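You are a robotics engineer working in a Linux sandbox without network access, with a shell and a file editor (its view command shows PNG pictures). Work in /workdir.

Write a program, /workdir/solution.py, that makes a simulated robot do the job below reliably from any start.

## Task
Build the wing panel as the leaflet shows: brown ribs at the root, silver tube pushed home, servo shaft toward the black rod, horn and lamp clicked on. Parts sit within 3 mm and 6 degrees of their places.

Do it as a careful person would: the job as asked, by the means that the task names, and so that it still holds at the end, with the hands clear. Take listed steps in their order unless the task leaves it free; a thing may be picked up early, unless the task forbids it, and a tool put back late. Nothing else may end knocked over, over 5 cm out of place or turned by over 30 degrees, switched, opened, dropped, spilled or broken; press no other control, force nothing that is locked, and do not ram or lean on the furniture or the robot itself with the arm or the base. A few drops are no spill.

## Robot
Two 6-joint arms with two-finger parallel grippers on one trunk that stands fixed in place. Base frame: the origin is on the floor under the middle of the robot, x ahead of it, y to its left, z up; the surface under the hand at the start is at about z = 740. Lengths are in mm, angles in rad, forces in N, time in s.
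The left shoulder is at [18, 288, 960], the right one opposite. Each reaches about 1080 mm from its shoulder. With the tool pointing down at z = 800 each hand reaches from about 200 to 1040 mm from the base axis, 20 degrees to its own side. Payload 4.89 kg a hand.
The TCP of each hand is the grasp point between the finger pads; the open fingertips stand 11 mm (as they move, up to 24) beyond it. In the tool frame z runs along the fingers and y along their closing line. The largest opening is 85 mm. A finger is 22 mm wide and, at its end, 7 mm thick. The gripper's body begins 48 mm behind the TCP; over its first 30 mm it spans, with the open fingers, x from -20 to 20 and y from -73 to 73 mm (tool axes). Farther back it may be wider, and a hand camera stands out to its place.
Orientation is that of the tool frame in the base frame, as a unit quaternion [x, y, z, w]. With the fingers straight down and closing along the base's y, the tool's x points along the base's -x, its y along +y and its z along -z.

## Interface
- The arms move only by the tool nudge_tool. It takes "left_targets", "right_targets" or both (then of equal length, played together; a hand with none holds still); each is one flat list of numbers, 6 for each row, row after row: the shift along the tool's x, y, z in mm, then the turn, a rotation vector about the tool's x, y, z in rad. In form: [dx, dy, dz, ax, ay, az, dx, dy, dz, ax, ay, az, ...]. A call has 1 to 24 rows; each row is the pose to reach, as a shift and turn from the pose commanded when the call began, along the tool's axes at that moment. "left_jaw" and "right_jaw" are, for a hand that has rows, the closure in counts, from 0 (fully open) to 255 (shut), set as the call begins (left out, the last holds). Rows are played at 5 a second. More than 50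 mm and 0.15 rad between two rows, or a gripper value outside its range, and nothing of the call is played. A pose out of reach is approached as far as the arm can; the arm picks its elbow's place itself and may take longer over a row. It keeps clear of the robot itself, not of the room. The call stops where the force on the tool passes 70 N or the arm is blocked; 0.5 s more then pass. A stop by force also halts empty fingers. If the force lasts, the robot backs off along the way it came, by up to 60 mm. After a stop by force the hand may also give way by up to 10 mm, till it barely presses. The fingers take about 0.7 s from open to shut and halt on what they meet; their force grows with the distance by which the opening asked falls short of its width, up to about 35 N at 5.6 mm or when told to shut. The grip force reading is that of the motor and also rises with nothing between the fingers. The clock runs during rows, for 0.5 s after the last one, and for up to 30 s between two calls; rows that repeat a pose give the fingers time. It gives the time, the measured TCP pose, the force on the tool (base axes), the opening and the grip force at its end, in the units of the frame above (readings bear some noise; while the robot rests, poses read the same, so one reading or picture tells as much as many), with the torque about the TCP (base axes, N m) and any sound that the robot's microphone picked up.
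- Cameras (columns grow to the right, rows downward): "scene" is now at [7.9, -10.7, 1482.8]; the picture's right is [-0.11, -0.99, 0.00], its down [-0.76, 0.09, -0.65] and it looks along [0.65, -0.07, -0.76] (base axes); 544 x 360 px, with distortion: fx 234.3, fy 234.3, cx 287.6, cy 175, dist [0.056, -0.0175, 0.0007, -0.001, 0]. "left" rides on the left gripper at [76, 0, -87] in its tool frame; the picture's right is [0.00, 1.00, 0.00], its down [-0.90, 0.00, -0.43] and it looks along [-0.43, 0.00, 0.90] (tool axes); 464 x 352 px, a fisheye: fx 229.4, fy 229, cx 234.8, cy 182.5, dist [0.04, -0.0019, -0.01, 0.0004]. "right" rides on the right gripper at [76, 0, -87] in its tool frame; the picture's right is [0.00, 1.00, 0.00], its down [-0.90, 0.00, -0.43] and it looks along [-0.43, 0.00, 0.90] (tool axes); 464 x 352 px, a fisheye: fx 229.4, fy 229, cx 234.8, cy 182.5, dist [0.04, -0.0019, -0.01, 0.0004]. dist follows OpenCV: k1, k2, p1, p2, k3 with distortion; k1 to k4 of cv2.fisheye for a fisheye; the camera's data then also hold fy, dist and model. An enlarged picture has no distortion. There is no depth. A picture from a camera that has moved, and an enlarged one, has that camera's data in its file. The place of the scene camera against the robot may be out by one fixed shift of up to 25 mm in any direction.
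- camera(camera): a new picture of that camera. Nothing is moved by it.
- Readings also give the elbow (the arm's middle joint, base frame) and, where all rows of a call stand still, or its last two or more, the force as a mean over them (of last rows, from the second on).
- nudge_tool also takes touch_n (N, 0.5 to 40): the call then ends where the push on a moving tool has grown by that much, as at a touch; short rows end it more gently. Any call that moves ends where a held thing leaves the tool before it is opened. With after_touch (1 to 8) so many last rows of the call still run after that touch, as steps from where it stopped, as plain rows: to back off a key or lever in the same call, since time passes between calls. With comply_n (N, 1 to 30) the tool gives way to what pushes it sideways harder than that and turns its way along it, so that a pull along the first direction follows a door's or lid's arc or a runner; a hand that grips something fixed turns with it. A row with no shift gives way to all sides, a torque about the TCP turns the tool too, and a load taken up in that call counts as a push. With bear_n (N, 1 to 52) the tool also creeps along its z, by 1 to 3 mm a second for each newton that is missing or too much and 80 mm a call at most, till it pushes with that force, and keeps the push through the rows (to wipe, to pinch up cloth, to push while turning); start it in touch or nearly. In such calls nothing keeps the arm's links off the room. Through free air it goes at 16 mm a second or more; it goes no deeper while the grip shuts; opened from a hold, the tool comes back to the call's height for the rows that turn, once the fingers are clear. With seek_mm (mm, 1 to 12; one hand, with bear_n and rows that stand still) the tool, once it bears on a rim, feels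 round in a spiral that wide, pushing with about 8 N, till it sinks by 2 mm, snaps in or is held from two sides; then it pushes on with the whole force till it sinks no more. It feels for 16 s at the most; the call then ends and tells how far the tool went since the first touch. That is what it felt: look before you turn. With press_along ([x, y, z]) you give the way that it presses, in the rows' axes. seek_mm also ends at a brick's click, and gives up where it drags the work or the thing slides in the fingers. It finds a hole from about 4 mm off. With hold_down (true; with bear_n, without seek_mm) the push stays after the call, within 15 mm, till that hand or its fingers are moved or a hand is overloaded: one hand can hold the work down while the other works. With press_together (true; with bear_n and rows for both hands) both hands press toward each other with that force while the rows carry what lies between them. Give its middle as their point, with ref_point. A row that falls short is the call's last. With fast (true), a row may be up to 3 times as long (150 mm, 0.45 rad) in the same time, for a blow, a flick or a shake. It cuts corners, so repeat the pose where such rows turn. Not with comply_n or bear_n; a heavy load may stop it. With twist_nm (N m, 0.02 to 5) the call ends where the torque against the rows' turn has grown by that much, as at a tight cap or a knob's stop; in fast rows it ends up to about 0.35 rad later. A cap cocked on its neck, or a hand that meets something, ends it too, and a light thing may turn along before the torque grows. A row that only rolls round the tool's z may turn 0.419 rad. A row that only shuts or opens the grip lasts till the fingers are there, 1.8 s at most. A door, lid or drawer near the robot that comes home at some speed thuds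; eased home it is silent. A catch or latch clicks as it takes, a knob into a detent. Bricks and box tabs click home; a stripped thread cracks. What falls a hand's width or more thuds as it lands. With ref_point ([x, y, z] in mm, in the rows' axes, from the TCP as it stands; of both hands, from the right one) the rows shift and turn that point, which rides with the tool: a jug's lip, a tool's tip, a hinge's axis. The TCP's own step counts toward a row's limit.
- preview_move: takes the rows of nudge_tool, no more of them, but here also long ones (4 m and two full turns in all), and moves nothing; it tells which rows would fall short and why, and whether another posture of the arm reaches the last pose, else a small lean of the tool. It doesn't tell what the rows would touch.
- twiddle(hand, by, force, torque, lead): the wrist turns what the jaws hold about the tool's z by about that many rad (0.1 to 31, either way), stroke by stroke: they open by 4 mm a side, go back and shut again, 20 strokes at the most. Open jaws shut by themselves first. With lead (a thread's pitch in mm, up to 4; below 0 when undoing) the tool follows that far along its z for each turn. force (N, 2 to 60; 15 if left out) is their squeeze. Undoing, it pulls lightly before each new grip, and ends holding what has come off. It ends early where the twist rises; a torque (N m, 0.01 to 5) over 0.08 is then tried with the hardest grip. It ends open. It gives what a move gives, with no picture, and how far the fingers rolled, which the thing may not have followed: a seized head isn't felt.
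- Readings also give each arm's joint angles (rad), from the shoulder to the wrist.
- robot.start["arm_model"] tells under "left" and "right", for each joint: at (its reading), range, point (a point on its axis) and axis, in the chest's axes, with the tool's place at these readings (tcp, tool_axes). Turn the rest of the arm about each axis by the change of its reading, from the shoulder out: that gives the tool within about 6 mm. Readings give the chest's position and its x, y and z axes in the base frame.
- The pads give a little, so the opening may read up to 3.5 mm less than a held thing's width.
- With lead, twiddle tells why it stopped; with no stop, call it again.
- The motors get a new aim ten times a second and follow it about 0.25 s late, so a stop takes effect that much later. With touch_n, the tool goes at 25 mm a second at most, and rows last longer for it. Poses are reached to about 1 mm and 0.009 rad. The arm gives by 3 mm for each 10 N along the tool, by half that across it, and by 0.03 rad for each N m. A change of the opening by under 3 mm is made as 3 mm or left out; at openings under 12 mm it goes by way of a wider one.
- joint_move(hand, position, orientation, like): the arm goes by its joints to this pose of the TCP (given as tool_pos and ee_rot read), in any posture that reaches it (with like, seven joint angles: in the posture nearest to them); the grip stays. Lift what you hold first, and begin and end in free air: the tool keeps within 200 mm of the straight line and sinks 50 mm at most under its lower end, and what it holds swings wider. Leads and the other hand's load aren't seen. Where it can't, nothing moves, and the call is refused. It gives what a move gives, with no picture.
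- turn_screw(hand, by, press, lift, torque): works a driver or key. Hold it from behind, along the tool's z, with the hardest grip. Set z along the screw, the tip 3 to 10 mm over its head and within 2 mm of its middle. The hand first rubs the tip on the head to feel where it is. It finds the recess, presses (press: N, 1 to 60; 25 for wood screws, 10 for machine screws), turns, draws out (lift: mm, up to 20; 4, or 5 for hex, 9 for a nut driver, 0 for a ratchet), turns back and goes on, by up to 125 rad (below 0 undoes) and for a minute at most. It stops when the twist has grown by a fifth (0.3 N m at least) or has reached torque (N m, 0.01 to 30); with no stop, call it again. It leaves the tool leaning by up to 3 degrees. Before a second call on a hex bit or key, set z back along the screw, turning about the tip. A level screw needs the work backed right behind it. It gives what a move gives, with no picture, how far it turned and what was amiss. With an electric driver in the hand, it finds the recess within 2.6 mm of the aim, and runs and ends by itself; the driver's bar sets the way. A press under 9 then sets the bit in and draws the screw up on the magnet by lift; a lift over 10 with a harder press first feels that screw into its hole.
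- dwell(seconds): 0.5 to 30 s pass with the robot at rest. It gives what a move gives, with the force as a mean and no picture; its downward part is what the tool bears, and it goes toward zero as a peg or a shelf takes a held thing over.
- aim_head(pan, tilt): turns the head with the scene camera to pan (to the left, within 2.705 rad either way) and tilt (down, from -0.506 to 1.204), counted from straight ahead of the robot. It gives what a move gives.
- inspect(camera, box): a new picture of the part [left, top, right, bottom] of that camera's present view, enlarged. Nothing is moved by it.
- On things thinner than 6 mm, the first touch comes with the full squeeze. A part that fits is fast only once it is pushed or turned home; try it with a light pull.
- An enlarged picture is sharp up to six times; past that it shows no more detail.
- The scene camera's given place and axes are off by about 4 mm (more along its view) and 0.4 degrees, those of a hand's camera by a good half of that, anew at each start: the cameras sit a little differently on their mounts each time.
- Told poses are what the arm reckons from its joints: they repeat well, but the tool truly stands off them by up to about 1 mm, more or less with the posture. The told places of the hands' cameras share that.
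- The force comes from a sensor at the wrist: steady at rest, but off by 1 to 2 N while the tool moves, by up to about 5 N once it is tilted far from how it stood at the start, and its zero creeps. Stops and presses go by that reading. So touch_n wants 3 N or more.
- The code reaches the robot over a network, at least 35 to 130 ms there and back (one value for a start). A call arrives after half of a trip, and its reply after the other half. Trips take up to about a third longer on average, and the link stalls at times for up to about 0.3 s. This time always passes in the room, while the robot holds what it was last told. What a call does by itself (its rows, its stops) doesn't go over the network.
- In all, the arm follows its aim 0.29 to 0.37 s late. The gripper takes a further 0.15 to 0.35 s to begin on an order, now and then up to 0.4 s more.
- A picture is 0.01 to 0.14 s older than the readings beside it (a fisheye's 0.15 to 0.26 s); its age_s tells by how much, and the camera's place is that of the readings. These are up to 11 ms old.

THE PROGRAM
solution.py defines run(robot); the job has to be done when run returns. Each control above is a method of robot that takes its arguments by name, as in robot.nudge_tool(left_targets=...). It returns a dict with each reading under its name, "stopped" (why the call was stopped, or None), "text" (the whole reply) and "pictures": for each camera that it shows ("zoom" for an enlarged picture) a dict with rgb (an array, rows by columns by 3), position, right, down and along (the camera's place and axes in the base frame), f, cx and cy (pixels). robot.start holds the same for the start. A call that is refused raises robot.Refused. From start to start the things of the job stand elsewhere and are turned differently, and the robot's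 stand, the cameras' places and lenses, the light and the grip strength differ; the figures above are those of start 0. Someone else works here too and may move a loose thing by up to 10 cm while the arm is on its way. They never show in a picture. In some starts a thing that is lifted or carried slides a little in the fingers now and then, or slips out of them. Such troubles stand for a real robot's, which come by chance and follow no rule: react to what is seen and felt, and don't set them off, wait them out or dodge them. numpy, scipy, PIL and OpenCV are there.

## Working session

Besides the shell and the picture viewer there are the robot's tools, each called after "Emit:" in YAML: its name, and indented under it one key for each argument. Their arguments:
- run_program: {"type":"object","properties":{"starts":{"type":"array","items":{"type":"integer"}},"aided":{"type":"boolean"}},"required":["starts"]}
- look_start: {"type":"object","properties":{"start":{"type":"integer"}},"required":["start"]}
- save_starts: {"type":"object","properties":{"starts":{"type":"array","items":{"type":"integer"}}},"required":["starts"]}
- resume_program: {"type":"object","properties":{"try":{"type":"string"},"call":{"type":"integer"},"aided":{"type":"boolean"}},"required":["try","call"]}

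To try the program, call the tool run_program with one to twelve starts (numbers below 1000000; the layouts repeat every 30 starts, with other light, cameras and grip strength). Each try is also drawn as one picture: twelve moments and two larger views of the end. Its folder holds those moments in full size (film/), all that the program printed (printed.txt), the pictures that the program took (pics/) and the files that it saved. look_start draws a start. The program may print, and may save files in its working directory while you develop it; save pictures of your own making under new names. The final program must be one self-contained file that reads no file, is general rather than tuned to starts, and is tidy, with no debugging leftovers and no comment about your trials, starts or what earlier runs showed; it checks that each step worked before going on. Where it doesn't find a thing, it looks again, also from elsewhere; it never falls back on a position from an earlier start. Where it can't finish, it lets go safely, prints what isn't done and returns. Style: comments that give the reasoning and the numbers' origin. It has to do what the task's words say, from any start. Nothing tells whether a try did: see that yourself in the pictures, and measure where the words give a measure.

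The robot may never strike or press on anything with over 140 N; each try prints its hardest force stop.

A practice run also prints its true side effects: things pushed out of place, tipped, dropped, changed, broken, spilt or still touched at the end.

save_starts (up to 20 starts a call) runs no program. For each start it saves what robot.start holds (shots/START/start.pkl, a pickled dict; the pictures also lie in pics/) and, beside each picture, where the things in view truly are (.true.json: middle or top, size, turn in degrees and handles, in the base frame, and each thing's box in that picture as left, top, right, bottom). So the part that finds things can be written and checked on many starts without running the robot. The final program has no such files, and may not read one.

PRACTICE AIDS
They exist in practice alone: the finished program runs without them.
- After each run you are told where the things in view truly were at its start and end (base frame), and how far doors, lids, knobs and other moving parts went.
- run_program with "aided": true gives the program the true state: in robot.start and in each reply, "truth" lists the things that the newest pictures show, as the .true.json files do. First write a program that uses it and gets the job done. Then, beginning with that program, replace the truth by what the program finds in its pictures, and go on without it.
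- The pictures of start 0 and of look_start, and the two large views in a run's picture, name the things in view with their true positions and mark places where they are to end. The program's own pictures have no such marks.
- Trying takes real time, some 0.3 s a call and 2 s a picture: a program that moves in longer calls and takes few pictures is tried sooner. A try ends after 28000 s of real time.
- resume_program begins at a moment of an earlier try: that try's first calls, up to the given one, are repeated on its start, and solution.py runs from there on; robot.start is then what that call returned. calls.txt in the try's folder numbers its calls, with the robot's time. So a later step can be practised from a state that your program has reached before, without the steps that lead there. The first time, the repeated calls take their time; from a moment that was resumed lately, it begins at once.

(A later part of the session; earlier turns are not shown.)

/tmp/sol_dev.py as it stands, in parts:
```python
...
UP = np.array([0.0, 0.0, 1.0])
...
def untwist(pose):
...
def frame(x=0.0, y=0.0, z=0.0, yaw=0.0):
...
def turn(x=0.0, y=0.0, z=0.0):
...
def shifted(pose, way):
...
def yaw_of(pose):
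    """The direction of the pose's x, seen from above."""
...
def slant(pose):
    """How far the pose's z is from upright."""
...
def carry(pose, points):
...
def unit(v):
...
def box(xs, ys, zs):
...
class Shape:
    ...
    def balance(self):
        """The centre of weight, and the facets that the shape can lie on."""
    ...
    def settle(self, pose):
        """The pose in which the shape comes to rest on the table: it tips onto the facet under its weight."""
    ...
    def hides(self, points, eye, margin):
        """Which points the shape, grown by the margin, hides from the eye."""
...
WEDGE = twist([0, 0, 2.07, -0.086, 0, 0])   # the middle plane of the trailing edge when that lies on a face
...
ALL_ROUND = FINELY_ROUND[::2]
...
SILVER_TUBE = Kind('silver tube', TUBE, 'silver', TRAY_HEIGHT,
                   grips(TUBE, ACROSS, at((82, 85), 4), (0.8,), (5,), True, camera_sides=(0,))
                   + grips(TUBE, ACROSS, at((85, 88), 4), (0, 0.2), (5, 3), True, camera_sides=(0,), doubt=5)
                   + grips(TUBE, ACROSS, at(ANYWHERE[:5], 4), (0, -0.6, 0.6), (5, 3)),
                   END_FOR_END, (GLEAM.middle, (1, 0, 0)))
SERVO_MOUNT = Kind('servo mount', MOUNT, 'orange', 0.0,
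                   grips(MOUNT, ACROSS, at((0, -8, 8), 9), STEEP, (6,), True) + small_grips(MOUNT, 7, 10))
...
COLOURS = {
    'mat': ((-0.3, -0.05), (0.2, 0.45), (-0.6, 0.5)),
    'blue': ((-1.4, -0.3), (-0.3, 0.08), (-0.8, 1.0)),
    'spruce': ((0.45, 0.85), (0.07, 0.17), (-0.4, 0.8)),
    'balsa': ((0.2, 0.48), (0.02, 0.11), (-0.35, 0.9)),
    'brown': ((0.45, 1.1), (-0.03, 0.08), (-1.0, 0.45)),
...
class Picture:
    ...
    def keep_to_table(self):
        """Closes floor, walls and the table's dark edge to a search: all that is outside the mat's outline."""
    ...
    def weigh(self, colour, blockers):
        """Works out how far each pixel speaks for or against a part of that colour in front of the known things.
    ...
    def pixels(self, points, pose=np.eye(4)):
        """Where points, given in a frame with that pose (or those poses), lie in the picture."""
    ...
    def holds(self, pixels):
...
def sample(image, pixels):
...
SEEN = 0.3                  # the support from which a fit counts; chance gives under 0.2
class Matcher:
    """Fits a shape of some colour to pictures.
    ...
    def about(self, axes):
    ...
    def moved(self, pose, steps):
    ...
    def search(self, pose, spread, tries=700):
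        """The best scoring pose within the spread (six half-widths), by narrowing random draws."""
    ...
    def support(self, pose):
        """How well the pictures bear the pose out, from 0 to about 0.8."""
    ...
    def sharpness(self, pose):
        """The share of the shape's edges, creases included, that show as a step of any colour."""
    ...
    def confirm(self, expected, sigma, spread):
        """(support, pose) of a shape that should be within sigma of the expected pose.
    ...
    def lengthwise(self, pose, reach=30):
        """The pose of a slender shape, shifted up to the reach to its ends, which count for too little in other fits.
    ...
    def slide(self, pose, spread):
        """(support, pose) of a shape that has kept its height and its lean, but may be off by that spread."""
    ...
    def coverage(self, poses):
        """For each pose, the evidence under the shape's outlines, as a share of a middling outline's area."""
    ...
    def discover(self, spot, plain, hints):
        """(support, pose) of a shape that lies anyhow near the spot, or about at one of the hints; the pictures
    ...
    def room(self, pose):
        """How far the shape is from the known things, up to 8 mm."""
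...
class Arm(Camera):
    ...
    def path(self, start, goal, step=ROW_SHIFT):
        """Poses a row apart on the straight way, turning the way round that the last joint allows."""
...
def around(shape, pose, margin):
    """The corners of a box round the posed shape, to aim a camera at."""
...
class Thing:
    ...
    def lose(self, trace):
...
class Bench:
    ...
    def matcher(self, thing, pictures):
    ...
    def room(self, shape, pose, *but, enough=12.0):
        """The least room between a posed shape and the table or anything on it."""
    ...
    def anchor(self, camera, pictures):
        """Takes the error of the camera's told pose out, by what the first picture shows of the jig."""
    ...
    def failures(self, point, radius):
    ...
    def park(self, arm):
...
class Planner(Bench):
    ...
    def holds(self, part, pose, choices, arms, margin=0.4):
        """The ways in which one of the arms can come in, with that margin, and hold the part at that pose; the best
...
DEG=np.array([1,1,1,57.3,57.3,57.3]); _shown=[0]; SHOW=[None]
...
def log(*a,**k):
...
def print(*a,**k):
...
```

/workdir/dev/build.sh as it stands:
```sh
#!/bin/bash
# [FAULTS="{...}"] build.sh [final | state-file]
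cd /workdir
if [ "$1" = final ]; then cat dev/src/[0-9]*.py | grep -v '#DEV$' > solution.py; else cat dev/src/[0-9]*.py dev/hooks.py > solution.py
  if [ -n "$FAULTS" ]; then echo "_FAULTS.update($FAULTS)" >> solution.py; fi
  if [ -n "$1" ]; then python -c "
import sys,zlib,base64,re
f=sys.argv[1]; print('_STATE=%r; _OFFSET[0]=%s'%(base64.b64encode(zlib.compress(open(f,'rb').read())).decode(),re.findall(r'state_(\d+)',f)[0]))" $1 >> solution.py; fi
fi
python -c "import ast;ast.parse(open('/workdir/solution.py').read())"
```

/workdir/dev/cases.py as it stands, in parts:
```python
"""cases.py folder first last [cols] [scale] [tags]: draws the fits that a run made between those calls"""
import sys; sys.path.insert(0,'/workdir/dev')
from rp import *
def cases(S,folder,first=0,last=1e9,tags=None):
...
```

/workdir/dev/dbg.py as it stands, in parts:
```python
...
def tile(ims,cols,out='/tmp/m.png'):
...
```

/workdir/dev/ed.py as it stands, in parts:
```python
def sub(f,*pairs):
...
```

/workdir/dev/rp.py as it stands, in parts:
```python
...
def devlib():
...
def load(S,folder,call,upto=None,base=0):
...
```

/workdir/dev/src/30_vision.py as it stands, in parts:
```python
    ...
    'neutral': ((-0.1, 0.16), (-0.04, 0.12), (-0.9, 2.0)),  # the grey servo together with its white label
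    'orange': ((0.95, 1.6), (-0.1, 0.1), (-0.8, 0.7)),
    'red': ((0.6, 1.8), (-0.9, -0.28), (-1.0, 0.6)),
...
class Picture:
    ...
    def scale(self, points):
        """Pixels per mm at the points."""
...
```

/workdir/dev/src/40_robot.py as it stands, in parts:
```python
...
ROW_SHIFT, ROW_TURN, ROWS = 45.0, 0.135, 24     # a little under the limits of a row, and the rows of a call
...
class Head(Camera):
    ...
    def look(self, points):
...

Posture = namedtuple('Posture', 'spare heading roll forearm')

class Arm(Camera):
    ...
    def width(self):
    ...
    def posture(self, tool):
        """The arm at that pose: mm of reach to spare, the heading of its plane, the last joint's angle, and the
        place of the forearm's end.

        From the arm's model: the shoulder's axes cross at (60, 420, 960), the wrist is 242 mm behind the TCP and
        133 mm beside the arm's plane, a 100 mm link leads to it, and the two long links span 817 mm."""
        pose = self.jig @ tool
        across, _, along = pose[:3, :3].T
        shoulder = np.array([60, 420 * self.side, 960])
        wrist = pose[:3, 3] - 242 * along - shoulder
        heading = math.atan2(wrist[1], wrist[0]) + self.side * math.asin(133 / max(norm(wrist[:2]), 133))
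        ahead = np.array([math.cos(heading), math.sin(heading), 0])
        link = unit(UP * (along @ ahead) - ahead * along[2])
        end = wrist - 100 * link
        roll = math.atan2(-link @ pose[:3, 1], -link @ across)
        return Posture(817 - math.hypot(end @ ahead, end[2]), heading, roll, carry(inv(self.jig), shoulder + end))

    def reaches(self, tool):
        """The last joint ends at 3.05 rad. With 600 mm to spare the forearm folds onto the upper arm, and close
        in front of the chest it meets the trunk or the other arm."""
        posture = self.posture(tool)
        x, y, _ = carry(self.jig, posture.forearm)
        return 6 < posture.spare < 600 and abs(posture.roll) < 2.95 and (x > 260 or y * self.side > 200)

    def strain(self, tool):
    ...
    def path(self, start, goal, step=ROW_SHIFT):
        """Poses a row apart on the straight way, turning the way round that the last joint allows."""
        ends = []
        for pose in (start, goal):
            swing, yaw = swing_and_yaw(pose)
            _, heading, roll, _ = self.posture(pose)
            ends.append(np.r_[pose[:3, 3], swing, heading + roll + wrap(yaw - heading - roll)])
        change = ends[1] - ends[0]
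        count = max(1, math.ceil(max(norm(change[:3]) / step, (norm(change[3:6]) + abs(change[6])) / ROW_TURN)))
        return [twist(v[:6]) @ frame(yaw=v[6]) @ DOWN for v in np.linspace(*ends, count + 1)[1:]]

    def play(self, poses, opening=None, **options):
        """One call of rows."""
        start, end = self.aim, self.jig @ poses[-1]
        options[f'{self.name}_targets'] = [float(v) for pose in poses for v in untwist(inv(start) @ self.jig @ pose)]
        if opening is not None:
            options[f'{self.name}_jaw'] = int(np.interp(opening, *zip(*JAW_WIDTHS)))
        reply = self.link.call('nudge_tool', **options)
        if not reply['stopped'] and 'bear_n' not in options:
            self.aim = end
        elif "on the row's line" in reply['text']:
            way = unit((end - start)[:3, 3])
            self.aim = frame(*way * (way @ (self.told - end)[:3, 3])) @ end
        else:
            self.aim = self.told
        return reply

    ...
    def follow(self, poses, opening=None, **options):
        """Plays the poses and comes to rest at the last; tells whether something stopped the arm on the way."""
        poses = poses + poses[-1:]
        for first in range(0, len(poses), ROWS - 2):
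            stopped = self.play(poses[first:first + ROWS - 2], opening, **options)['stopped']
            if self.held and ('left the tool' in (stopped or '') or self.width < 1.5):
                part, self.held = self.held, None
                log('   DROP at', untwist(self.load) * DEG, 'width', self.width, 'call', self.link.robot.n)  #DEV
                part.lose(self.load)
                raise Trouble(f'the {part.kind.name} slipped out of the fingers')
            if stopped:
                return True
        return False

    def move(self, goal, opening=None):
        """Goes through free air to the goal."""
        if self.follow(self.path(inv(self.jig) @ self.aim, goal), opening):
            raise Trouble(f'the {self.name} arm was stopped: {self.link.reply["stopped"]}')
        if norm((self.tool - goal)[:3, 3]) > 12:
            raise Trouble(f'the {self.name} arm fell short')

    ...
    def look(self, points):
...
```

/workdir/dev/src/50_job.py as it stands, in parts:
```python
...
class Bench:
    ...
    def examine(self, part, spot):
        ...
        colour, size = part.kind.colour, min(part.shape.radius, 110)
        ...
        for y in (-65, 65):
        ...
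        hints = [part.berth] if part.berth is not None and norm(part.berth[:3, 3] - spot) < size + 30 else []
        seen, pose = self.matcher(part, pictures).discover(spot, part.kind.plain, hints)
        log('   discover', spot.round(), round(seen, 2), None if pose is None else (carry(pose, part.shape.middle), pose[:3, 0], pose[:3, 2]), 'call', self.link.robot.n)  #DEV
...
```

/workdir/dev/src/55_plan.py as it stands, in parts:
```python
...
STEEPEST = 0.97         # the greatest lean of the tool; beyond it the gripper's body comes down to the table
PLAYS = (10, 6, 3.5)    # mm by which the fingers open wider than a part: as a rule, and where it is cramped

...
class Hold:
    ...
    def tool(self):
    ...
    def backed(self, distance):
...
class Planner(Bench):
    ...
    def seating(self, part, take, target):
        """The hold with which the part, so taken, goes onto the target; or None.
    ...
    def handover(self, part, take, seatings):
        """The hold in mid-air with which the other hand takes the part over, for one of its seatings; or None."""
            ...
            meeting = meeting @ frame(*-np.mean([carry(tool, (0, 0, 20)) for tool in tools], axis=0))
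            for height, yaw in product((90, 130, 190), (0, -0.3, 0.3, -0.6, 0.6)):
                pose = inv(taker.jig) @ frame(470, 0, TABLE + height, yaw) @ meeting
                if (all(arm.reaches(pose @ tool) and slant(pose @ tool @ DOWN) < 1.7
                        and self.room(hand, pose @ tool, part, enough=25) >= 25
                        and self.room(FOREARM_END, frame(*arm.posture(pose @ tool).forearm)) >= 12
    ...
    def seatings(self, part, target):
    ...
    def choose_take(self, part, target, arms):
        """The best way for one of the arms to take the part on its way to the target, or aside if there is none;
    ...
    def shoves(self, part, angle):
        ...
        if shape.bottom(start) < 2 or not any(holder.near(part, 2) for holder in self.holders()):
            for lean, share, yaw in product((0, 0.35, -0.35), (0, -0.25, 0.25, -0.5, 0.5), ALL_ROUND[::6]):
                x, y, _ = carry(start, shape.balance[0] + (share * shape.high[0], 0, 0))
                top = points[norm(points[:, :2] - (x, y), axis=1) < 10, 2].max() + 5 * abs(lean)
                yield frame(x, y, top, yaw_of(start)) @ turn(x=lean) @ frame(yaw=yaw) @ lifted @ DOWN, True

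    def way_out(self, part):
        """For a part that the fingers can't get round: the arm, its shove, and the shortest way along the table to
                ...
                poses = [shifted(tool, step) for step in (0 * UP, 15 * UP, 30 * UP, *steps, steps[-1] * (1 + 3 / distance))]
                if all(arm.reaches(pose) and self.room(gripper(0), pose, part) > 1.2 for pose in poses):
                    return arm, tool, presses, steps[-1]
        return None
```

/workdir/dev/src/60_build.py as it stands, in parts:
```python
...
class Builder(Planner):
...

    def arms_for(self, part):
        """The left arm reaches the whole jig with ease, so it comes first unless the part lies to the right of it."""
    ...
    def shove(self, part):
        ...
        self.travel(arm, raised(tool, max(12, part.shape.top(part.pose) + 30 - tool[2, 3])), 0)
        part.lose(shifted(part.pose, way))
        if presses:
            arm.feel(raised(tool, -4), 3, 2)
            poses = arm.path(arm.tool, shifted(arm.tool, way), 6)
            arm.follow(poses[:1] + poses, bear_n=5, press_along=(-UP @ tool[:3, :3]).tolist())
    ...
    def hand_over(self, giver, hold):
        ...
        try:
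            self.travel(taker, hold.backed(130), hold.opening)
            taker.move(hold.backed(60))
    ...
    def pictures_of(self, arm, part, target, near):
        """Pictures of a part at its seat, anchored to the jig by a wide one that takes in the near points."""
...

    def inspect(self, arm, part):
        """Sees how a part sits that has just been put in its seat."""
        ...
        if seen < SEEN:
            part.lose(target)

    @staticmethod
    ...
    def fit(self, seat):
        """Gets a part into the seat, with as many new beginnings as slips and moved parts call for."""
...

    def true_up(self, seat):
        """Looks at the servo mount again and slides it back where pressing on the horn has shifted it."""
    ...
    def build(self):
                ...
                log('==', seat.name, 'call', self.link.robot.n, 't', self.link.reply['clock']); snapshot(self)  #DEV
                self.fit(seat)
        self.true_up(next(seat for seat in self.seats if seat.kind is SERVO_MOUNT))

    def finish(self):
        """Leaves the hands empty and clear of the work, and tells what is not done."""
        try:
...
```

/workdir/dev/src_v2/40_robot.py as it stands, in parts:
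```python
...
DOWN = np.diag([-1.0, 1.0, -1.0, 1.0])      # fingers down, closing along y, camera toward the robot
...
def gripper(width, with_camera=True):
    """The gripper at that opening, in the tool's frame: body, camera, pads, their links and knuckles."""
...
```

View /tmp/m.png

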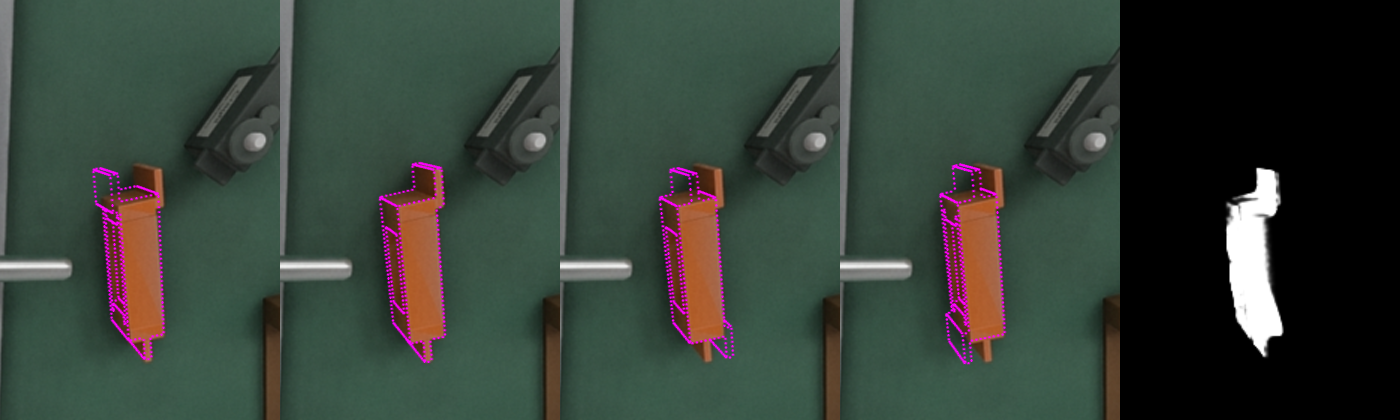

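```bash
cd /workdir; cat > /tmp/t3.py <<'E'
import sys,glob; sys.path.insert(0,'/workdir/dev')
from cases import *
S=devlib()
def tones(p,sh,T,bl):
    pts,n=sh.skin; eye=S.carry(S.inv(T),p.eye); ok=(((eye-pts)*n).sum(1)>0)&~sh.hides(pts,eye,-0.05)
    for o,w,m in (*p.blockers,*bl): ok&=~o.hides(S.carry(S.inv(w)@T,pts),S.carry(S.inv(w),p.eye),m)
    at=p.pixels(pts[ok],T); at=at[p.holds(at)]
    if len(at)<10: return None
    return np.array([S.sample(t,at[None])[0] for t in p.tones]).T
for tag,pictures,items,extra in cases(S,'runs/041_start9',712,714,['discover']):
    sh,T,bl=items[0]; m=S.Matcher(pictures,sh,'orange',bl); c=m.about(S.frame(*sh.middle))
    seen,P=m.slide(sh.settle(c.moved(T,np.r_[0,0,0,np.pi,0,0])),8)
    for p in pictures: print(np.percentile(tones(p,sh,P,bl),(10,25,50,75,90),axis=0).T.round(2).tolist())
for d in sorted(glob.glob('runs/04[01]*')+glob.glob('runs/03[0-3]*'))[:12]:
    try:
        for tag,pictures,items,extra in cases(S,d,tags=['sight']):
            sh,T,bl=items[0]
            if extra[0] in('orange',) or (extra[0]=='brown' and pictures[0].call<150):
                t=tones(pictures[0],sh,T,bl); print(d[-11:],extra[0],np.percentile(t,(15,50,85),axis=0).T.round(2).tolist())
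    except Exception as e: print(d,repr(e)[:50])
E
python /tmp/t3.py 2>&1 | head -40
```

```text
[[0.52, 0.67, 0.85, 1.1, 1.27], [-0.03, -0.01, 0.04, 0.07, 0.1], [-0.52, -0.4, -0.13, 0.22, 0.34]]
[[0.52, 0.75, 0.93, 1.16, 1.28], [-0.02, 0.01, 0.05, 0.08, 0.1], [-0.62, -0.51, -0.32, 0.14, 0.25]]
[[0.72, 0.86, 1.03, 1.21, 1.25], [-0.03, 0.01, 0.04, 0.09, 0.1], [-0.58, -0.48, -0.2, 0.22, 0.3]]
runs/030_start1 FileNotFoundError(2, 'No such file or directory')
runs/031_start1 FileNotFoundError(2, 'No such file or directory')
032_start13 brown [[0.63, 0.67, 0.74], [0.05, 0.07, 0.09], [-0.16, -0.05, 0.09]]
032_start13 brown [[0.47, 0.66, 0.73], [0.03, 0.05, 0.1], [-0.65, -0.46, -0.11]]
032_start13 brown [[0.62, 0.68, 0.75], [0.03, 0.04, 0.06], [-0.29, -0.11, -0.06]]
032_start13 brown [[0.47, 0.65, 0.73], [0.03, 0.05, 0.09], [-0.71, -0.53, -0.22]]
032_start13 brown [[0.63, 0.69, 0.75], [0.02, 0.04, 0.06], [-0.33, -0.16, -0.02]]
032_start14 brown [[0.63, 0.68, 0.73], [0.06, 0.07, 0.09], [-0.21, -0.03, 0.02]]
032_start14 brown [[0.6, 0.78, 0.83], [0.04, 0.06, 0.09], [-0.23, -0.04, 0.14]]
032_start14 brown [[0.52, 0.6, 0.71], [0.0, 0.04, 0.06], [-0.2, 0.09, 0.19]]
/032_start2 brown [[0.65, 0.72, 0.76], [0.05, 0.06, 0.08], [-0.18, -0.03, 0.05]]
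/032_start2 brown [[0.65, 0.7, 0.74], [0.06, 0.07, 0.09], [-0.16, -0.03, 0.04]]
/032_start2 brown [[0.23, 0.77, 0.8], [-0.01, 0.05, 0.06], [-0.12, 0.06, 0.16]]
/032_start8 brown [[0.65, 0.72, 0.78], [0.06, 0.07, 0.1], [-0.09, 0.03, 0.14]]
/032_start8 brown [[0.67, 0.72, 0.77], [0.05, 0.07, 0.08], [-0.12, 0.01, 0.12]]
/032_start8 brown [[0.58, 0.73, 0.77], [0.04, 0.06, 0.08], [-0.08, 0.03, 0.18]]
033_start11 brown [[0.65, 0.7, 0.75], [0.04, 0.05, 0.07], [-0.15, -0.01, 0.11]]
033_start11 brown [[0.63, 0.7, 0.75], [0.05, 0.07, 0.08], [-0.16, -0.01, 0.13]]
033_start11 brown [[0.6, 0.67, 0.73], [0.04, 0.05, 0.07], [-0.22, -0.09, -0.03]]
033_start13 brown [[0.63, 0.67, 0.72], [0.06, 0.07, 0.09], [-0.16, -0.04, 0.1]]
033_start13 brown [[0.68, 0.72, 0.75], [0.04, 0.05, 0.07], [-0.17, -0.02, 0.09]]
033_start13 brown [[0.6, 0.69, 0.75], [0.03, 0.04, 0.06], [-0.27, -0.11, -0.05]]
/033_start2 brown [[0.64, 0.71, 0.76], [0.07, 0.07, 0.1], [-0.17, -0.03, 0.05]]
/033_start2 brown [[0.31, 0.79, 0.82], [0.01, 0.07, 0.08], [-0.06, 0.08, 0.17]]
/033_start2 brown [[0.63, 0.71, 0.75], [0.03, 0.05, 0.07], [-0.24, -0.09, -0.02]]
/033_start5 brown [[0.67, 0.71, 0.78], [0.05, 0.07, 0.09], [-0.16, -0.03, 0.1]]
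/033_start5 brown [[0.67, 0.71, 0.79], [0.05, 0.07, 0.09], [-0.17, -0.02, 0.11]]
/033_start5 brown [[0.65, 0.72, 0.77], [0.02, 0.04, 0.06], [-0.25, -0.1, -0.03]]
/033_start5 brown [[0.53, 0.66, 0.75], [0.02, 0.04, 0.06], [-0.81, -0.24, -0.02]]
/033_start5 brown [[0.65, 0.69, 0.74], [0.01, 0.03, 0.06], [-0.27, -0.15, -0.01]]
/040_start7 brown [[0.7, 0.78, 0.84], [0.05, 0.08, 0.1], [-0.81, -0.53, -0.19]]
/040_start7 brown [[0.71, 0.81, 0.88], [0.06, 0.08, 0.1], [-0.51, -0.4, -0.24]]
/040_start7 brown [[0.72, 0.83, 0.87], [0.06, 0.07, 0.09], [-0.69, -0.19, -0.15]]
/040_start7 brown [[0.73, 0.8, 0.84], [0.05, 0.07, 0.09], [-0.49, -0.15, -0.11]]
041_start15 brown [[0.68, 0.73, 0.78], [0.05, 0.07, 0.09], [-0.2, -0.07, 0.02]]
041_start15 orange [[0.81, 1.05, 1.32], [-0.01, 0.02, 0.09], [-0.33, -0.01, 0.25]]
041_start15 orange [[0.84, 1.02, 1.25], [-0.01, 0.03, 0.07], [-0.32, -0.05, 0.27]]
```

```bash
cd /workdir; cat > /tmp/t2.py <<'E'
import sys; sys.path.insert(0,'/workdir/dev')
from cases import *
S=devlib(); S.show=lambda *a:None
for low in (0.95,0.87,0.8):
  S.COLOURS['orange']=((low,1.6),)+S.COLOURS['orange'][1:]
  for tag,pictures,items,extra in cases(S,'runs/041_start9',712,714,['discover']):
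    sh,T,bl=items[0]; colour,spot,jig,kind,hints=extra
    for p in pictures: p.keep_to_table(); p.weigh(colour,bl)
    m=S.Matcher(pictures,sh,colour,bl); c=m.about(S.frame(*sh.middle)); ims=[]
    for r in ((0,0,0),(np.pi,0,0),(0,np.pi,0),(0,0,np.pi)):
        P=c.moved(T,np.r_[0,0,0,r]); seen,P=m.slide(sh.settle(P),8)
        print(low,round(seen,2),m.coverage(P[None]).round(2),round(m.sharpness(P),2),end=' | ')
    s,P=m.discover(spot,kind.plain,hints); print(s,P[:3,2])
  for d in ('runs/041_start15','runs/041_start18','runs/041_start9'):
    for tag,pictures,items,extra in cases(S,d,tags=['sight','confirm']):
        if extra[0]=='orange': sh,T,bl=items[0]; print(tag[0],round(S.Matcher(pictures,sh,'orange',bl).support(T),2),end=' ')
  print()
E
python /tmp/t2.py
```

```text
0.95 0.28 [0.57] 0.65 | 0.95 0.29 [0.49] 0.79 | 0.95 0.25 [0.53] 0.62 | 0.95 0.25 [0.52] 0.62 |      fits [(1, 0.71, 0.28), (13, 0.69, 0.29), (15, 0.69, 0.29), (9, 0.69, 0.29)] cover 0.57 odd 0.0
0.2812621194347884 [ 0.19 -0.98 -0.  ]
s 0.61 s 0.61 c 0.4 c 0.55 c 0.5 c 0.57 s 0.65 c 0.35 c 0.55 Traceback (most recent call last):
  File "/tmp/t2.py", line 15, in <module>
    for tag,pictures,items,extra in cases(S,d,tags=['sight','confirm']):
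                                    ~~~~~^^^^^^^^^^^^^^^^^^^^^^^^^^^^^^
  File "/workdir/dev/cases.py", line 12, in cases
    pano=f'{folder}/pano_{call}.jpg'; p=S.Picture(cv2.imread(pano if os.path.exists(pano) else files[call])[:,:,::-1].copy(),focal,centre,pose,mat); p.blockers=bl; p.call=call; p.mat=mat; pictures.append(p)
                                                                                               ~~~~~^^^^^^
KeyError: 1130
```

```bash
cd /workdir; sed -i "s/for tag,pictures,items,extra in cases(S,d,tags=/for tag,pictures,items,extra in cases(S,d,0,1000,tags=/; s/(0.95,0.87,0.8)/(0.87,0.8)/" /tmp/t2.py; python /tmp/t2.py
```

```text
0.87 0.33 [0.71] 0.64 | 0.87 0.37 [0.67] 0.84 | 0.87 0.28 [0.64] 0.63 | 0.87 0.27 [0.69] 0.62 |      fits [(9, 0.84, 0.37), (5, 0.83, 0.36), (11, 0.83, 0.36), (3, 0.81, 0.33)] cover 0.67 odd 0.0
0.36707128368292 [-0.22  0.98  0.  ]
s 0.65 s 0.66 c 0.45 c 0.59 s 0.67 c 0.45 c 0.6 s 0.63 s 0.28 s 0.32 s 0.3 s 0.28 s 0.28 
0.8 0.36 [0.77] 0.64 | 0.8 0.45 [0.81] 0.83 | 0.8 0.31 [0.73] 0.63 | 0.8 0.3 [0.77] 0.62 |      fits [(1, 0.97, 0.45), (15, 0.97, 0.45), (3, 0.95, 0.43), (7, 0.86, 0.36)] cover 0.81 odd 0.0
0.4462298451590561 [-0.21  0.98  0.  ]
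s 0.67 s 0.68 c 0.47 c 0.6 s 0.69 c 0.51 c 0.61 s 0.65 s 0.31 s 0.34 s 0.3 s 0.31 s 0.31 
```

```bash
cd /workdir; sed -i "s/'orange': ((0.95, 1.6)/'orange': ((0.83, 1.6)/" dev/src/30_vision.py; cat > /tmp/t4.py <<'E'
import sys; sys.path.insert(0,'/workdir/dev')
from cases import *
S=devlib(); S.show=lambda *a:None; ims=[]
for tag,pictures,items,extra in cases(S,'runs/041_start18',660,692,['discover','sight']):
    if pictures[-1].call in (670,678): continue
    sh,T,bl=items[0]
    for p in pictures[-2:]:
        if tag=='discover': p.keep_to_table(); p.weigh('grey',bl)
        c=p.pixels([(44,-111,30)])[0]; r=int(40*p.scale(np.array((44,-111,30))))
        crop=lambda im:cv2.resize(cv2.getRectSubPix(im,(2*r,2*r),tuple(map(float,c))),(270,270),interpolation=cv2.INTER_CUBIC)
        ims.append(crop(p.rgb[:,:,::-1].copy()))
        if tag=='discover': ims.append(crop(cv2.cvtColor(((p.evidence+.6)/1.6*255).clip(0,255).astype(np.uint8),8)))
tile(ims,5)
E
python /tmp/t4.py
```

```text
(no output)
```

View /tmp/m.png

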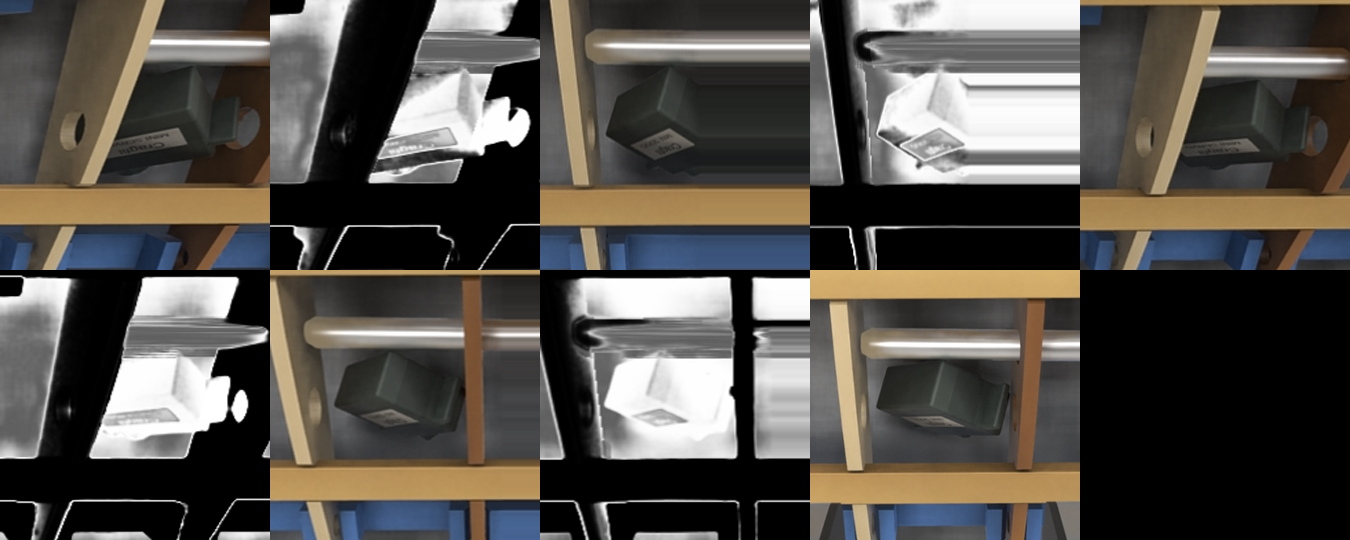

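```bash
cd /workdir; cat dev/ed.py; cat > /tmp/e1.py <<'E'
import sys; sys.path.insert(0,'/workdir/dev')
from ed import sub
sub('40_robot.py',
"Posture = namedtuple('Posture', 'spare heading roll forearm')","Posture = namedtuple('Posture', 'spare heading roll bend forearm')",
'''the last joint's angle, and the
        place of the forearm's end.''','''the last joint's angle, the sine
        of the one before, and the place of the forearm's end.''',
'''        link = unit(UP * (along @ ahead) - ahead * along[2])
        end = wrist - 100 * link
        roll = math.atan2(-link @ pose[:3, 1], -link @ across)
        return Posture(817 - math.hypot(end @ ahead, end[2]), heading, roll, carry(inv(self.jig), shoulder + end))
''','''        link = UP * (along @ ahead) - ahead * along[2]
        end = wrist - 100 * unit(link)
        roll = math.atan2(-link @ pose[:3, 1], -link @ across)
        return Posture(817 - math.hypot(end @ ahead, end[2]), heading, roll, norm(link),
                       carry(inv(self.jig), shoulder + end))
''',
'''With 600 mm to spare the forearm folds onto the upper arm, and close
        in front of the chest it meets the trunk or the other arm."""''','''With 600 mm to spare the forearm folds onto the upper arm, and close
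        in front of the chest it meets the trunk or the other arm. A wrist that is nearly straight may flip over."""''',
'''        return 6 < posture.spare < 600 and abs(posture.roll) < 2.95 and (x > 260 or y * self.side > 200)
''','''        return (6 < posture.spare < 600 and abs(posture.roll) < 2.95 and posture.bend > 0.27
                and (x > 260 or y * self.side > 200))
''',
"            _, heading, roll, _ = self.posture(pose)\n","            _, heading, roll, *_ = self.posture(pose)\n",
'''        if not reply['stopped'] and 'bear_n' not in options:
            self.aim = end
''','''        if not reply['stopped'] and 'bear_n' not in options and 'out of reach' not in reply['text']:
            self.aim = end
''',
'''            stopped = self.play(poses[first:first + ROWS - 2], opening, **options)['stopped']
            if self.held and ('left the tool' in (stopped or '') or self.width < 1.5):''','''            reply = self.play(poses[first:first + ROWS - 2], opening, **options)
            if self.held and ('left the tool' in (reply['stopped'] or '') or self.width < 1.5):''',
'''            if stopped:
                return True
        return False
''','''            if reply['stopped'] or 'out of reach' in reply['text']:
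                break
        return bool(reply['stopped'])
''',
"        if norm((self.tool - goal)[:3, 3]) > 12:\n","        if norm(untwist(inv(goal) @ self.tool) * (1, 1, 1, 100, 100, 100)) > 12:\n")
sub('55_plan.py',
"for height, yaw in product((90, 130, 190), (0, -0.3, 0.3, -0.6, 0.6)):","for height, yaw in product((90, 130, 190), (0, -0.3, 0.3, -0.6, 0.6, -0.8, 0.8)):",
"if (all(arm.reaches(pose @ tool) and slant(pose @ tool @ DOWN) < 1.7\n","if (all(arm.reaches(pose @ tool) and arm.reaches(pose @ tool @ frame(z=-WAITING))\n                        and slant(pose @ tool @ DOWN) < 1.7\n",
"PLAYS = (10, 6, 3.5)    #","WAITING = 130           # mm by which a hand stands back from the other before a hand-over\nPLAYS = (10, 6, 3.5)    #",
('''            for lean, share, yaw in product((0, 0.35, -0.35)''','''@ lifted @ DOWN, True
'''),'''            # Beside a wall, the fingertips cover the part with only one end of their width.
            for offset, share, yaw in product((0, 5, -5, 9, -9), (0, -0.25, 0.25, -0.5, 0.5), ALL_ROUND[::6]):
                if abs(offset) < 6 or abs(math.sin(yaw)) > 0.9:
                    x, y, _ = carry(start, shape.balance[0] + (share * shape.high[0], 0, 0))
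                    top = points[norm(points[:, :2] - (x, y), axis=1) < 10, 2].max()
                    yield frame(x, y, top, yaw_of(start)) @ frame(0, offset, 0, yaw) @ lifted @ DOWN, True
''',
'''                if all(arm.reaches(pose) and self.room(gripper(0), pose, part) > 1.2 for pose in poses):
''','''                if not self.failures(tool[:3, 3], 4) and all(
                        arm.reaches(pose) and self.room(gripper(0), pose, part) > 1.2 for pose in poses):
''')
sub('60_build.py',
"hold.backed(130)","hold.backed(WAITING)",
'''        part.lose(shifted(part.pose, way))
''','''        part.lose(shifted(part.pose, way))
        # Should the part stay where it is, the next shove is a different one.
        self.failed_grips.append(tool[:3, 3])
''',
('''    def inspect(self, arm, part):''','''            part.lose(target)
'''),'''    def lengthwise(self, part, pose):
        """The pose of a slender part in the wing, with its ends put right by the head, which sees both at once."""
        for arm in self.arms:
            self.park(arm)
        pictures = [self.head.look(around(part.shape, pose, 40))]
        self.anchor(self.head, pictures)
        return self.matcher(part, pictures).lengthwise(pose, 70)

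    def inspect(self, arm, part):
        """Sees how a part sits that has just been put in its seat."""
        tilt, target = min(0.15, 6 / part.shape.radius), part.pose
        spread = np.array([6 * (not part.shape.slender), 4, 6, 0.03, tilt, tilt])
        # The holes hold the tube in line, and its mirror images would only mislead a search.
        spread *= part.kind is not SILVER_TUBE
        pictures = self.pictures_of(arm, part, target, carry(arm.tool, box((-30, 110), (-60, 60), (70, 100))))
        seen, pose = self.matcher(part, pictures).confirm(target, (1, 1, 0.2, 0.005, 0.005, tilt / 8), spread)
        part.pose = self.lengthwise(part, pose) if part.shape.slender else pose
        log('   placed', untwist(inv(target) @ part.pose) * DEG, round(seen, 2))  #DEV
        if seen < SEEN:
            part.lose(target)
''',
'''    def true_up(self, seat):''','''    def review(self, seat):
        """Fits a long part anew if it has moved: ribs that rock, as a rubbing tube makes them, work it along."""
        part = seat.part
        pose = self.lengthwise(part, part.pose)
        log('   review', seat.name, (pose - seat.target)[:3, 3])  #DEV
        if abs(pose - seat.target)[1, 3] > 2.2:
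            part.pose, part.placed, seat.part = pose, False, None
            self.fit(seat)

    def true_up(self, seat):''',
'''                self.fit(seat)
        self.true_up(''','''                self.fit(seat)
            if seat.kind is SILVER_TUBE:
                for name in ('front top spar', 'rear top spar', 'trailing edge', 'black rod'):
                    self.review(self.seat(name))
        self.true_up(''',
"self.true_up(next(seat for seat in self.seats if seat.kind is SERVO_MOUNT))","self.true_up(self.seat('servo mount'))",
'''    def arms_for(self, part):''','''    def seat(self, name):
        return next(seat for seat in self.seats if seat.name == name)

    def arms_for(self, part):''')
E
python /tmp/e1.py; grep -n "ALL_ROUND =" dev/src/*; grep -n "Posture\|posture(" dev/src/*.py | wc -l; grep -h "placed" runs/04*/log.txt runs/03*/log.txt | wc -l; for d in runs/03[2-9]* runs/04*; do awk '/^== silver/{p=1} /^== servo mount/{p=0} p&&/placed/{print}' $d/log.txt; done
```

```text
def sub(f,*pairs):
    p='/workdir/dev/src/'+f; s=open(p).read()
    for a,b in zip(pairs[::2],pairs[1::2]):
        if isinstance(a,tuple):
            i=s.index(a[0]); j=s.index(a[1],i) if a[1] else len(s); s=s[:i]+b+s[j:]
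        else:
            assert a in s,(f,a); s=s.replace(a,b)
    open(p,'w').write(s)
dev/src/20_models.py:245:ALL_ROUND = FINELY_ROUND[::2]
12
114
   placed [-0.24 -1.7  -4.52  0.03 -2.09  0.15] 0.47
   placed [ 0.38 -0.06 -0.06  0.    0.16 -0.4 ] 0.45
   placed [ 0.14  0.35  0.01 -0.    0.14  0.04] 0.63
   placed [-0.64  0.49 -0.09 -0.   -0.28  0.11] 0.44awk: fatal: cannot open file `runs/038_start12/log.txt' for reading: No such file or directory
```

```bash
cd /workdir; python - <<'E'
import sys; sys.path.insert(0,'/workdir/dev')
from ed import sub
sub('55_plan.py',"@ lifted @ DOWN, True\n@ lifted @ DOWN, True\n","@ lifted @ DOWN, True\n")
sub('60_build.py',"            part.lose(target)\n            part.lose(target)\n","            part.lose(target)\n")
E
dev/build.sh; grep -B3 "placed \[-0.24 -1.7" runs/041_start15/log.txt; cat > /tmp/t5.py <<'E'
import sys,time,glob; sys.path.insert(0,'/workdir/dev')
from rp import *
S=devlib()
# hand-overs of a strip or spar that lies upside down, and of the parts as they come
d='runs/041_start4'
for st in (452,):
    b=load(S,d,st)
    for name in ('trailing edge','rear top spar'):
        seat=b.seat(name); part=[t for t in b.things if t.kind is seat.kind and not t.placed][0]
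        for pose in (S.frame(-180,-100,0,1.5),S.frame(-180,-100,0,1.5)@S.WEDGE@S.turn(x=np.pi)@S.inv(S.WEDGE),S.frame(-150,-600,0,.3),S.frame(-150,-600,0,.3)@S.WEDGE@S.turn(x=np.pi)@S.inv(S.WEDGE),S.frame(100,-600,0,2.3)):
            part.pose=part.shape.settle(pose); t=time.time()
            things=b.things; b.things=[x for x in things if x.placed or x is part or x is b.jig]
            take=b.choose_take(part,seat.target,b.arms); 
            direct=take and b.seating(part,take,seat.target); h=take and not direct and b.handover(part,take,b.seatings(part,seat.target))
            print(name,pose[:2,3],take and take.arm.name,'direct' if direct else 'hand-over' if h else None, h and [round(x,2) for x in (h.cost,h.arm.posture(h.tool).bend,h.arm.posture(h.backed(130)).bend,take.arm.posture(h.pose@take.grip.tool).bend,h.arm.posture(h.tool).roll,take.arm.posture(h.pose@take.grip.tool).roll)],'%.1fs'%(time.time()-t))
            b.things=things
b=load(S,d,452); part=[t for t in b.things if t.kind is S.SPRUCE_SPAR and not t.placed][0]
part.pose=S.frame(-78.3,-147.2,0,-1.565); t=time.time(); arm,tool,presses,way=b.way_out(part); print(arm.name,tool[:3,3],tool[:3,0],presses,way,time.time()-t)
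E
python /tmp/t5.py
```

```text
     near 0.33 [-0.09 -0.21 -0.    0.    0.02  0.05] far 0.47 [-0.24 -1.7  -4.52  0.03 -2.09  0.15]
     near 0.47 [-0.2  -0.06  0.16 -0.   -0.    0.01] far 0.47 [-0.25 -0.07  0.21 -0.   -0.    0.  ]
     lengthwise 0.0 1.66 1.66
   placed [-0.24 -1.7  -4.52  0.03 -2.09  0.15] 0.47
trailing edge [-180. -100.] left direct False 0.1s
trailing edge [-180. -100.] left direct False 0.1s
trailing edge [-150. -600.] right direct False 0.0s
trailing edge [-150. -600.] right direct False 0.0s
trailing edge [ 100. -600.] right direct False 0.0s
rear top spar [-180. -100.] left direct False 0.2s
rear top spar [-180. -100.] left direct False 0.1s
rear top spar [-150. -600.] right direct False 0.0s
rear top spar [-150. -600.] right direct False 0.0s
rear top spar [ 100. -600.] right direct False 0.0s
left [-78.81 -59.7   29.85] [-1.   -0.01  0.  ] True [-8.   -0.05  0.  ] 8.859072923660278
```

```bash
cd /workdir; grep -h -B6 -A2 "meeting" runs/033_start11/log.txt runs/026_start19/log.txt 2>/dev/null | grep "grasp\|meeting\|==" | cut -c1-140 | head; cat > /tmp/t5.py <<'E'
import sys,time,glob; sys.path.insert(0,'/workdir/dev')
from rp import *
S=devlib()
d='runs/041_start4'
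b=load(S,d,113); rng=np.random.default_rng(1)
for name in ('rib 3','wing tip','silver tube'):
    seat=b.seat(name); part=[t for t in b.things if t.kind is seat.kind and not t.placed][0]
    for k in range(8):
        pose=S.frame(*((-180,-100),(-150,-600),(100,-600),(0,250))[k%4],0,rng.uniform(-3.1,3.1))@S.turn(x=(1.57,-1.57,3.14,0)[rng.integers(2 if name=='rib 3' else 4)])
        part.pose=part.shape.settle(pose); t=time.time()
        things=b.things; b.things=[x for x in things if x.placed or x is part or x is b.jig]
        take=b.choose_take(part,seat.target,b.arms); 
        direct=take and b.seating(part,take,seat.target); h=take and not direct and b.handover(part,take,b.seatings(part,seat.target))
        print(name,pose[:2,3],part.pose[2,:3].round(1),take and take.arm.name,'direct' if direct else 'hand-over' if h else None, h and [round(x,2) for x in (h.cost,h.arm.posture(h.tool).bend,h.arm.posture(h.backed(130)).bend,take.arm.posture(h.pose@take.grip.tool).bend,h.arm.posture(h.tool).roll,take.arm.posture(h.pose@take.grip.tool).roll)],'%.1fs'%(time.time()-t))
        b.things=things
E
python /tmp/t5.py
```

```text
   grasp right [-25.   0.  10.] dir [-0.34  0.94 -0.  ] w 28.0 lean 0.58 roll -0.34 cost 2.9 call 271
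   meeting [ 0.03 -0.65 -0.35  0.42 -0.19  0.02] 0.58
   grasp left [40.  0. 19.] dir [ 0.  0. -1.] w 4.0 lean 0.78 roll 0.21 cost 1.8 call 288
   grasp right [-50.   0.  10.] dir [-0.  0.  1.] w 4.0 lean 0.13 roll -0.34 cost 1.5 call 406
   meeting [ 0.09 -0.    0.63  0.08 -0.23 -0.61] 0.43
   grasp left [-0.  0. 19.] dir [ 0.2   0.   -0.98] w 4.0 lean 1.47 roll 2.14 cost 0.8 call 422
   grasp right [-25.  -0.  10.] dir [-0.  0.  1.] w 4.0 lean 0.07 roll -0.08 cost 0.3 call 511
   meeting [ 0.79  0.09 -1.43 -0.68  0.94 -0.23] 0.6
   grasp left [10.  0. 19.] dir [ 0.2   0.   -0.98] w 4.0 lean 1.49 roll 2.34 cost 1.4 call 528
   grasp right [-10.  -0.  10.] dir [ 0.34  0.94 -0.  ] w 28.0 lean 0.28 roll -0.75 cost 1.5 call 172
rib 3 [-180. -100.] [ 0. -1.  0.] left hand-over [1.25, 0.72, 0.76, 0.85, -2.84, -2.25] 0.7s
rib 3 [-150. -600.] [-0. -1. -0.] right hand-over [1.23, 0.71, 0.71, 0.77, 0.08, 2.53] 0.4s
rib 3 [ 100. -600.] [0. 1. 0.] right hand-over [1.23, 0.72, 0.76, 0.85, 2.84, -0.9] 0.4s
rib 3 [  0. 250.] [-0.  1. -0.] left hand-over [0.95, 0.75, 0.72, 0.71, -0.49, 0.15] 0.4s
rib 3 [-180. -100.] [0. 1. 0.] left hand-over [1.25, 0.85, 0.79, 0.72, -0.89, 2.86] 0.5s
rib 3 [-150. -600.] [ 0.  1. -0.] right hand-over [1.23, 0.72, 0.76, 0.85, 2.84, 2.25] 0.4s
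rib 3 [ 100. -600.] [-0. -1. -0.] right hand-over [1.23, 0.71, 0.71, 0.77, 0.08, 2.53] 0.4s
rib 3 [  0. 250.] [ 0. -1.  0.] left hand-over [1.25, 0.72, 0.76, 0.85, -2.84, -2.25] 0.4s
wing tip [-180. -100.] [-0. -1.  0.] left hand-over [0.92, 0.72, 0.76, 0.85, -2.84, -2.23] 0.8s
wing tip [-150. -600.] [-0.  0.  1.] right direct False 0.0s
wing tip [ 100. -600.] [-0.  0.  1.] right direct False 0.0s
wing tip [  0. 250.] [-0.  1. -0.] left hand-over [0.92, 0.75, 0.72, 0.71, -0.5, 0.15] 0.6s
wing tip [-180. -100.] [-0.1  0.7 -0.7] left hand-over [0.82, 0.28, 0.35, 0.28, -1.83, 1.86] 1.3s
wing tip [-150. -600.] [ 0. -1.  0.] right hand-over [0.96, 0.75, 0.72, 0.71, 0.5, -0.15] 0.5s
wing tip [ 100. -600.] [-0. -1.  0.] right hand-over [0.96, 0.75, 0.72, 0.71, 0.5, -0.15] 0.5s
wing tip [  0. 250.] [ 0. -1. -0.] left hand-over [0.92, 0.77, 0.72, 0.71, 2.55, 0.11] 0.6s
silver tube [-180. -100.] [0.  1.  0.1] None None None 0.1s
silver tube [-150. -600.] [ 0.   0.1 -1. ] None None None 0.1s
silver tube [ 100. -600.] [-0.   0.1 -1. ] None None None 0.1s
silver tube [  0. 250.] [0.  1.  0.1] None None None 0.1s
silver tube [-180. -100.] [ 0.  -1.   0.1] None None None 0.1s
silver tube [-150. -600.] [0.  1.  0.1] None None None 0.1s
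silver tube [ 100. -600.] [ 0.  -1.   0.1] None None None 0.1s
silver tube [  0. 250.] [ 0.   0.1 -1. ] None None None 0.1s
```

```bash
cd /workdir; python - <<'E'
import sys; sys.path.insert(0,'/workdir/dev')
from ed import sub
sub('60_build.py',
'''        spread = np.array([6 * (not part.shape.slender), 4, 6, 0.03, tilt, tilt])
        # The holes hold the tube in line, and its mirror images would only mislead a search.
        spread *= part.kind is not SILVER_TUBE
''','''        spread, enough = (6 * (not part.shape.slender), 4, 6, 0.03, tilt, tilt), SEEN
        if part.kind is SILVER_TUBE:
            # The holes hold the tube in line. It mirrors the wood round it, so it shows poorly and misleads a search.
            spread, enough = np.zeros(6), 0.2
''',
'''        if seen < SEEN:
            part.lose(target)
''','''        if seen < enough:
            part.lose(target)
''')
E
sed -i "s/('rib 3','wing tip','silver tube')/('rib 3','wing tip')/; s/S.turn(x=(1.57.*/S.turn(x=3.1416)/; s/part.pose=part.shape.settle(pose)/part.pose=S.raised(pose,-part.shape.bottom(pose)+3)/" /tmp/t5.py; python /tmp/t5.py; dev/build.sh
```

```text
rib 3 [-180. -100.] [ 0. -0. -1.] left hand-over [1.45, 0.28, 0.35, 0.29, 1.27, -1.24] 1.5s
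rib 3 [-150. -600.] [ 0. -0. -1.] left hand-over [1.45, 0.28, 0.35, 0.29, 1.27, 1.9] 1.0s
rib 3 [ 100. -600.] [ 0. -0. -1.] right hand-over [1.44, 0.28, 0.35, 0.28, 1.85, 1.26] 1.4s
rib 3 [  0. 250.] [ 0. -0. -1.] left hand-over [1.46, 0.28, 0.35, 0.28, -1.85, -1.26] 1.3s
rib 3 [-180. -100.] [ 0. -0. -1.] left hand-over [1.45, 0.28, 0.35, 0.29, 1.27, -1.24] 1.6s
rib 3 [-150. -600.] [ 0. -0. -1.] left hand-over [1.46, 0.28, 0.35, 0.28, -1.85, 1.88] 0.8s
rib 3 [ 100. -600.] [ 0. -0. -1.] right hand-over [1.44, 0.28, 0.35, 0.28, 1.85, 1.26] 1.3s
rib 3 [  0. 250.] [ 0. -0. -1.] left hand-over [1.45, 0.28, 0.35, 0.29, 1.27, -1.24] 1.3s
wing tip [-180. -100.] [ 0. -0. -1.] left hand-over [1.42, 0.28, 0.34, 0.29, 1.26, -1.23] 1.9s
wing tip [-150. -600.] [ 0. -0. -1.] right hand-over [1.47, 0.28, 0.35, 0.29, 1.86, 1.25] 1.3s
wing tip [ 100. -600.] [ 0. -0. -1.] right hand-over [1.47, 0.28, 0.35, 0.29, 1.86, 1.25] 1.4s
wing tip [  0. 250.] [ 0. -0. -1.] left hand-over [1.42, 0.28, 0.34, 0.29, 1.26, -1.23] 1.0s
wing tip [-180. -100.] [ 0. -0. -1.] left hand-over [1.42, 0.28, 0.34, 0.29, 1.26, -1.23] 1.5s
wing tip [-150. -600.] [ 0. -0. -1.] left hand-over [1.42, 0.28, 0.34, 0.29, 1.26, 1.91] 0.9s
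wing tip [ 100. -600.] [ 0. -0. -1.] right hand-over [1.46, 0.28, 0.34, 0.29, -1.26, 1.23] 1.4s
wing tip [  0. 250.] [ 0. -0. -1.] left hand-over [1.42, 0.28, 0.34, 0.29, 1.26, -1.23] 1.3s
```

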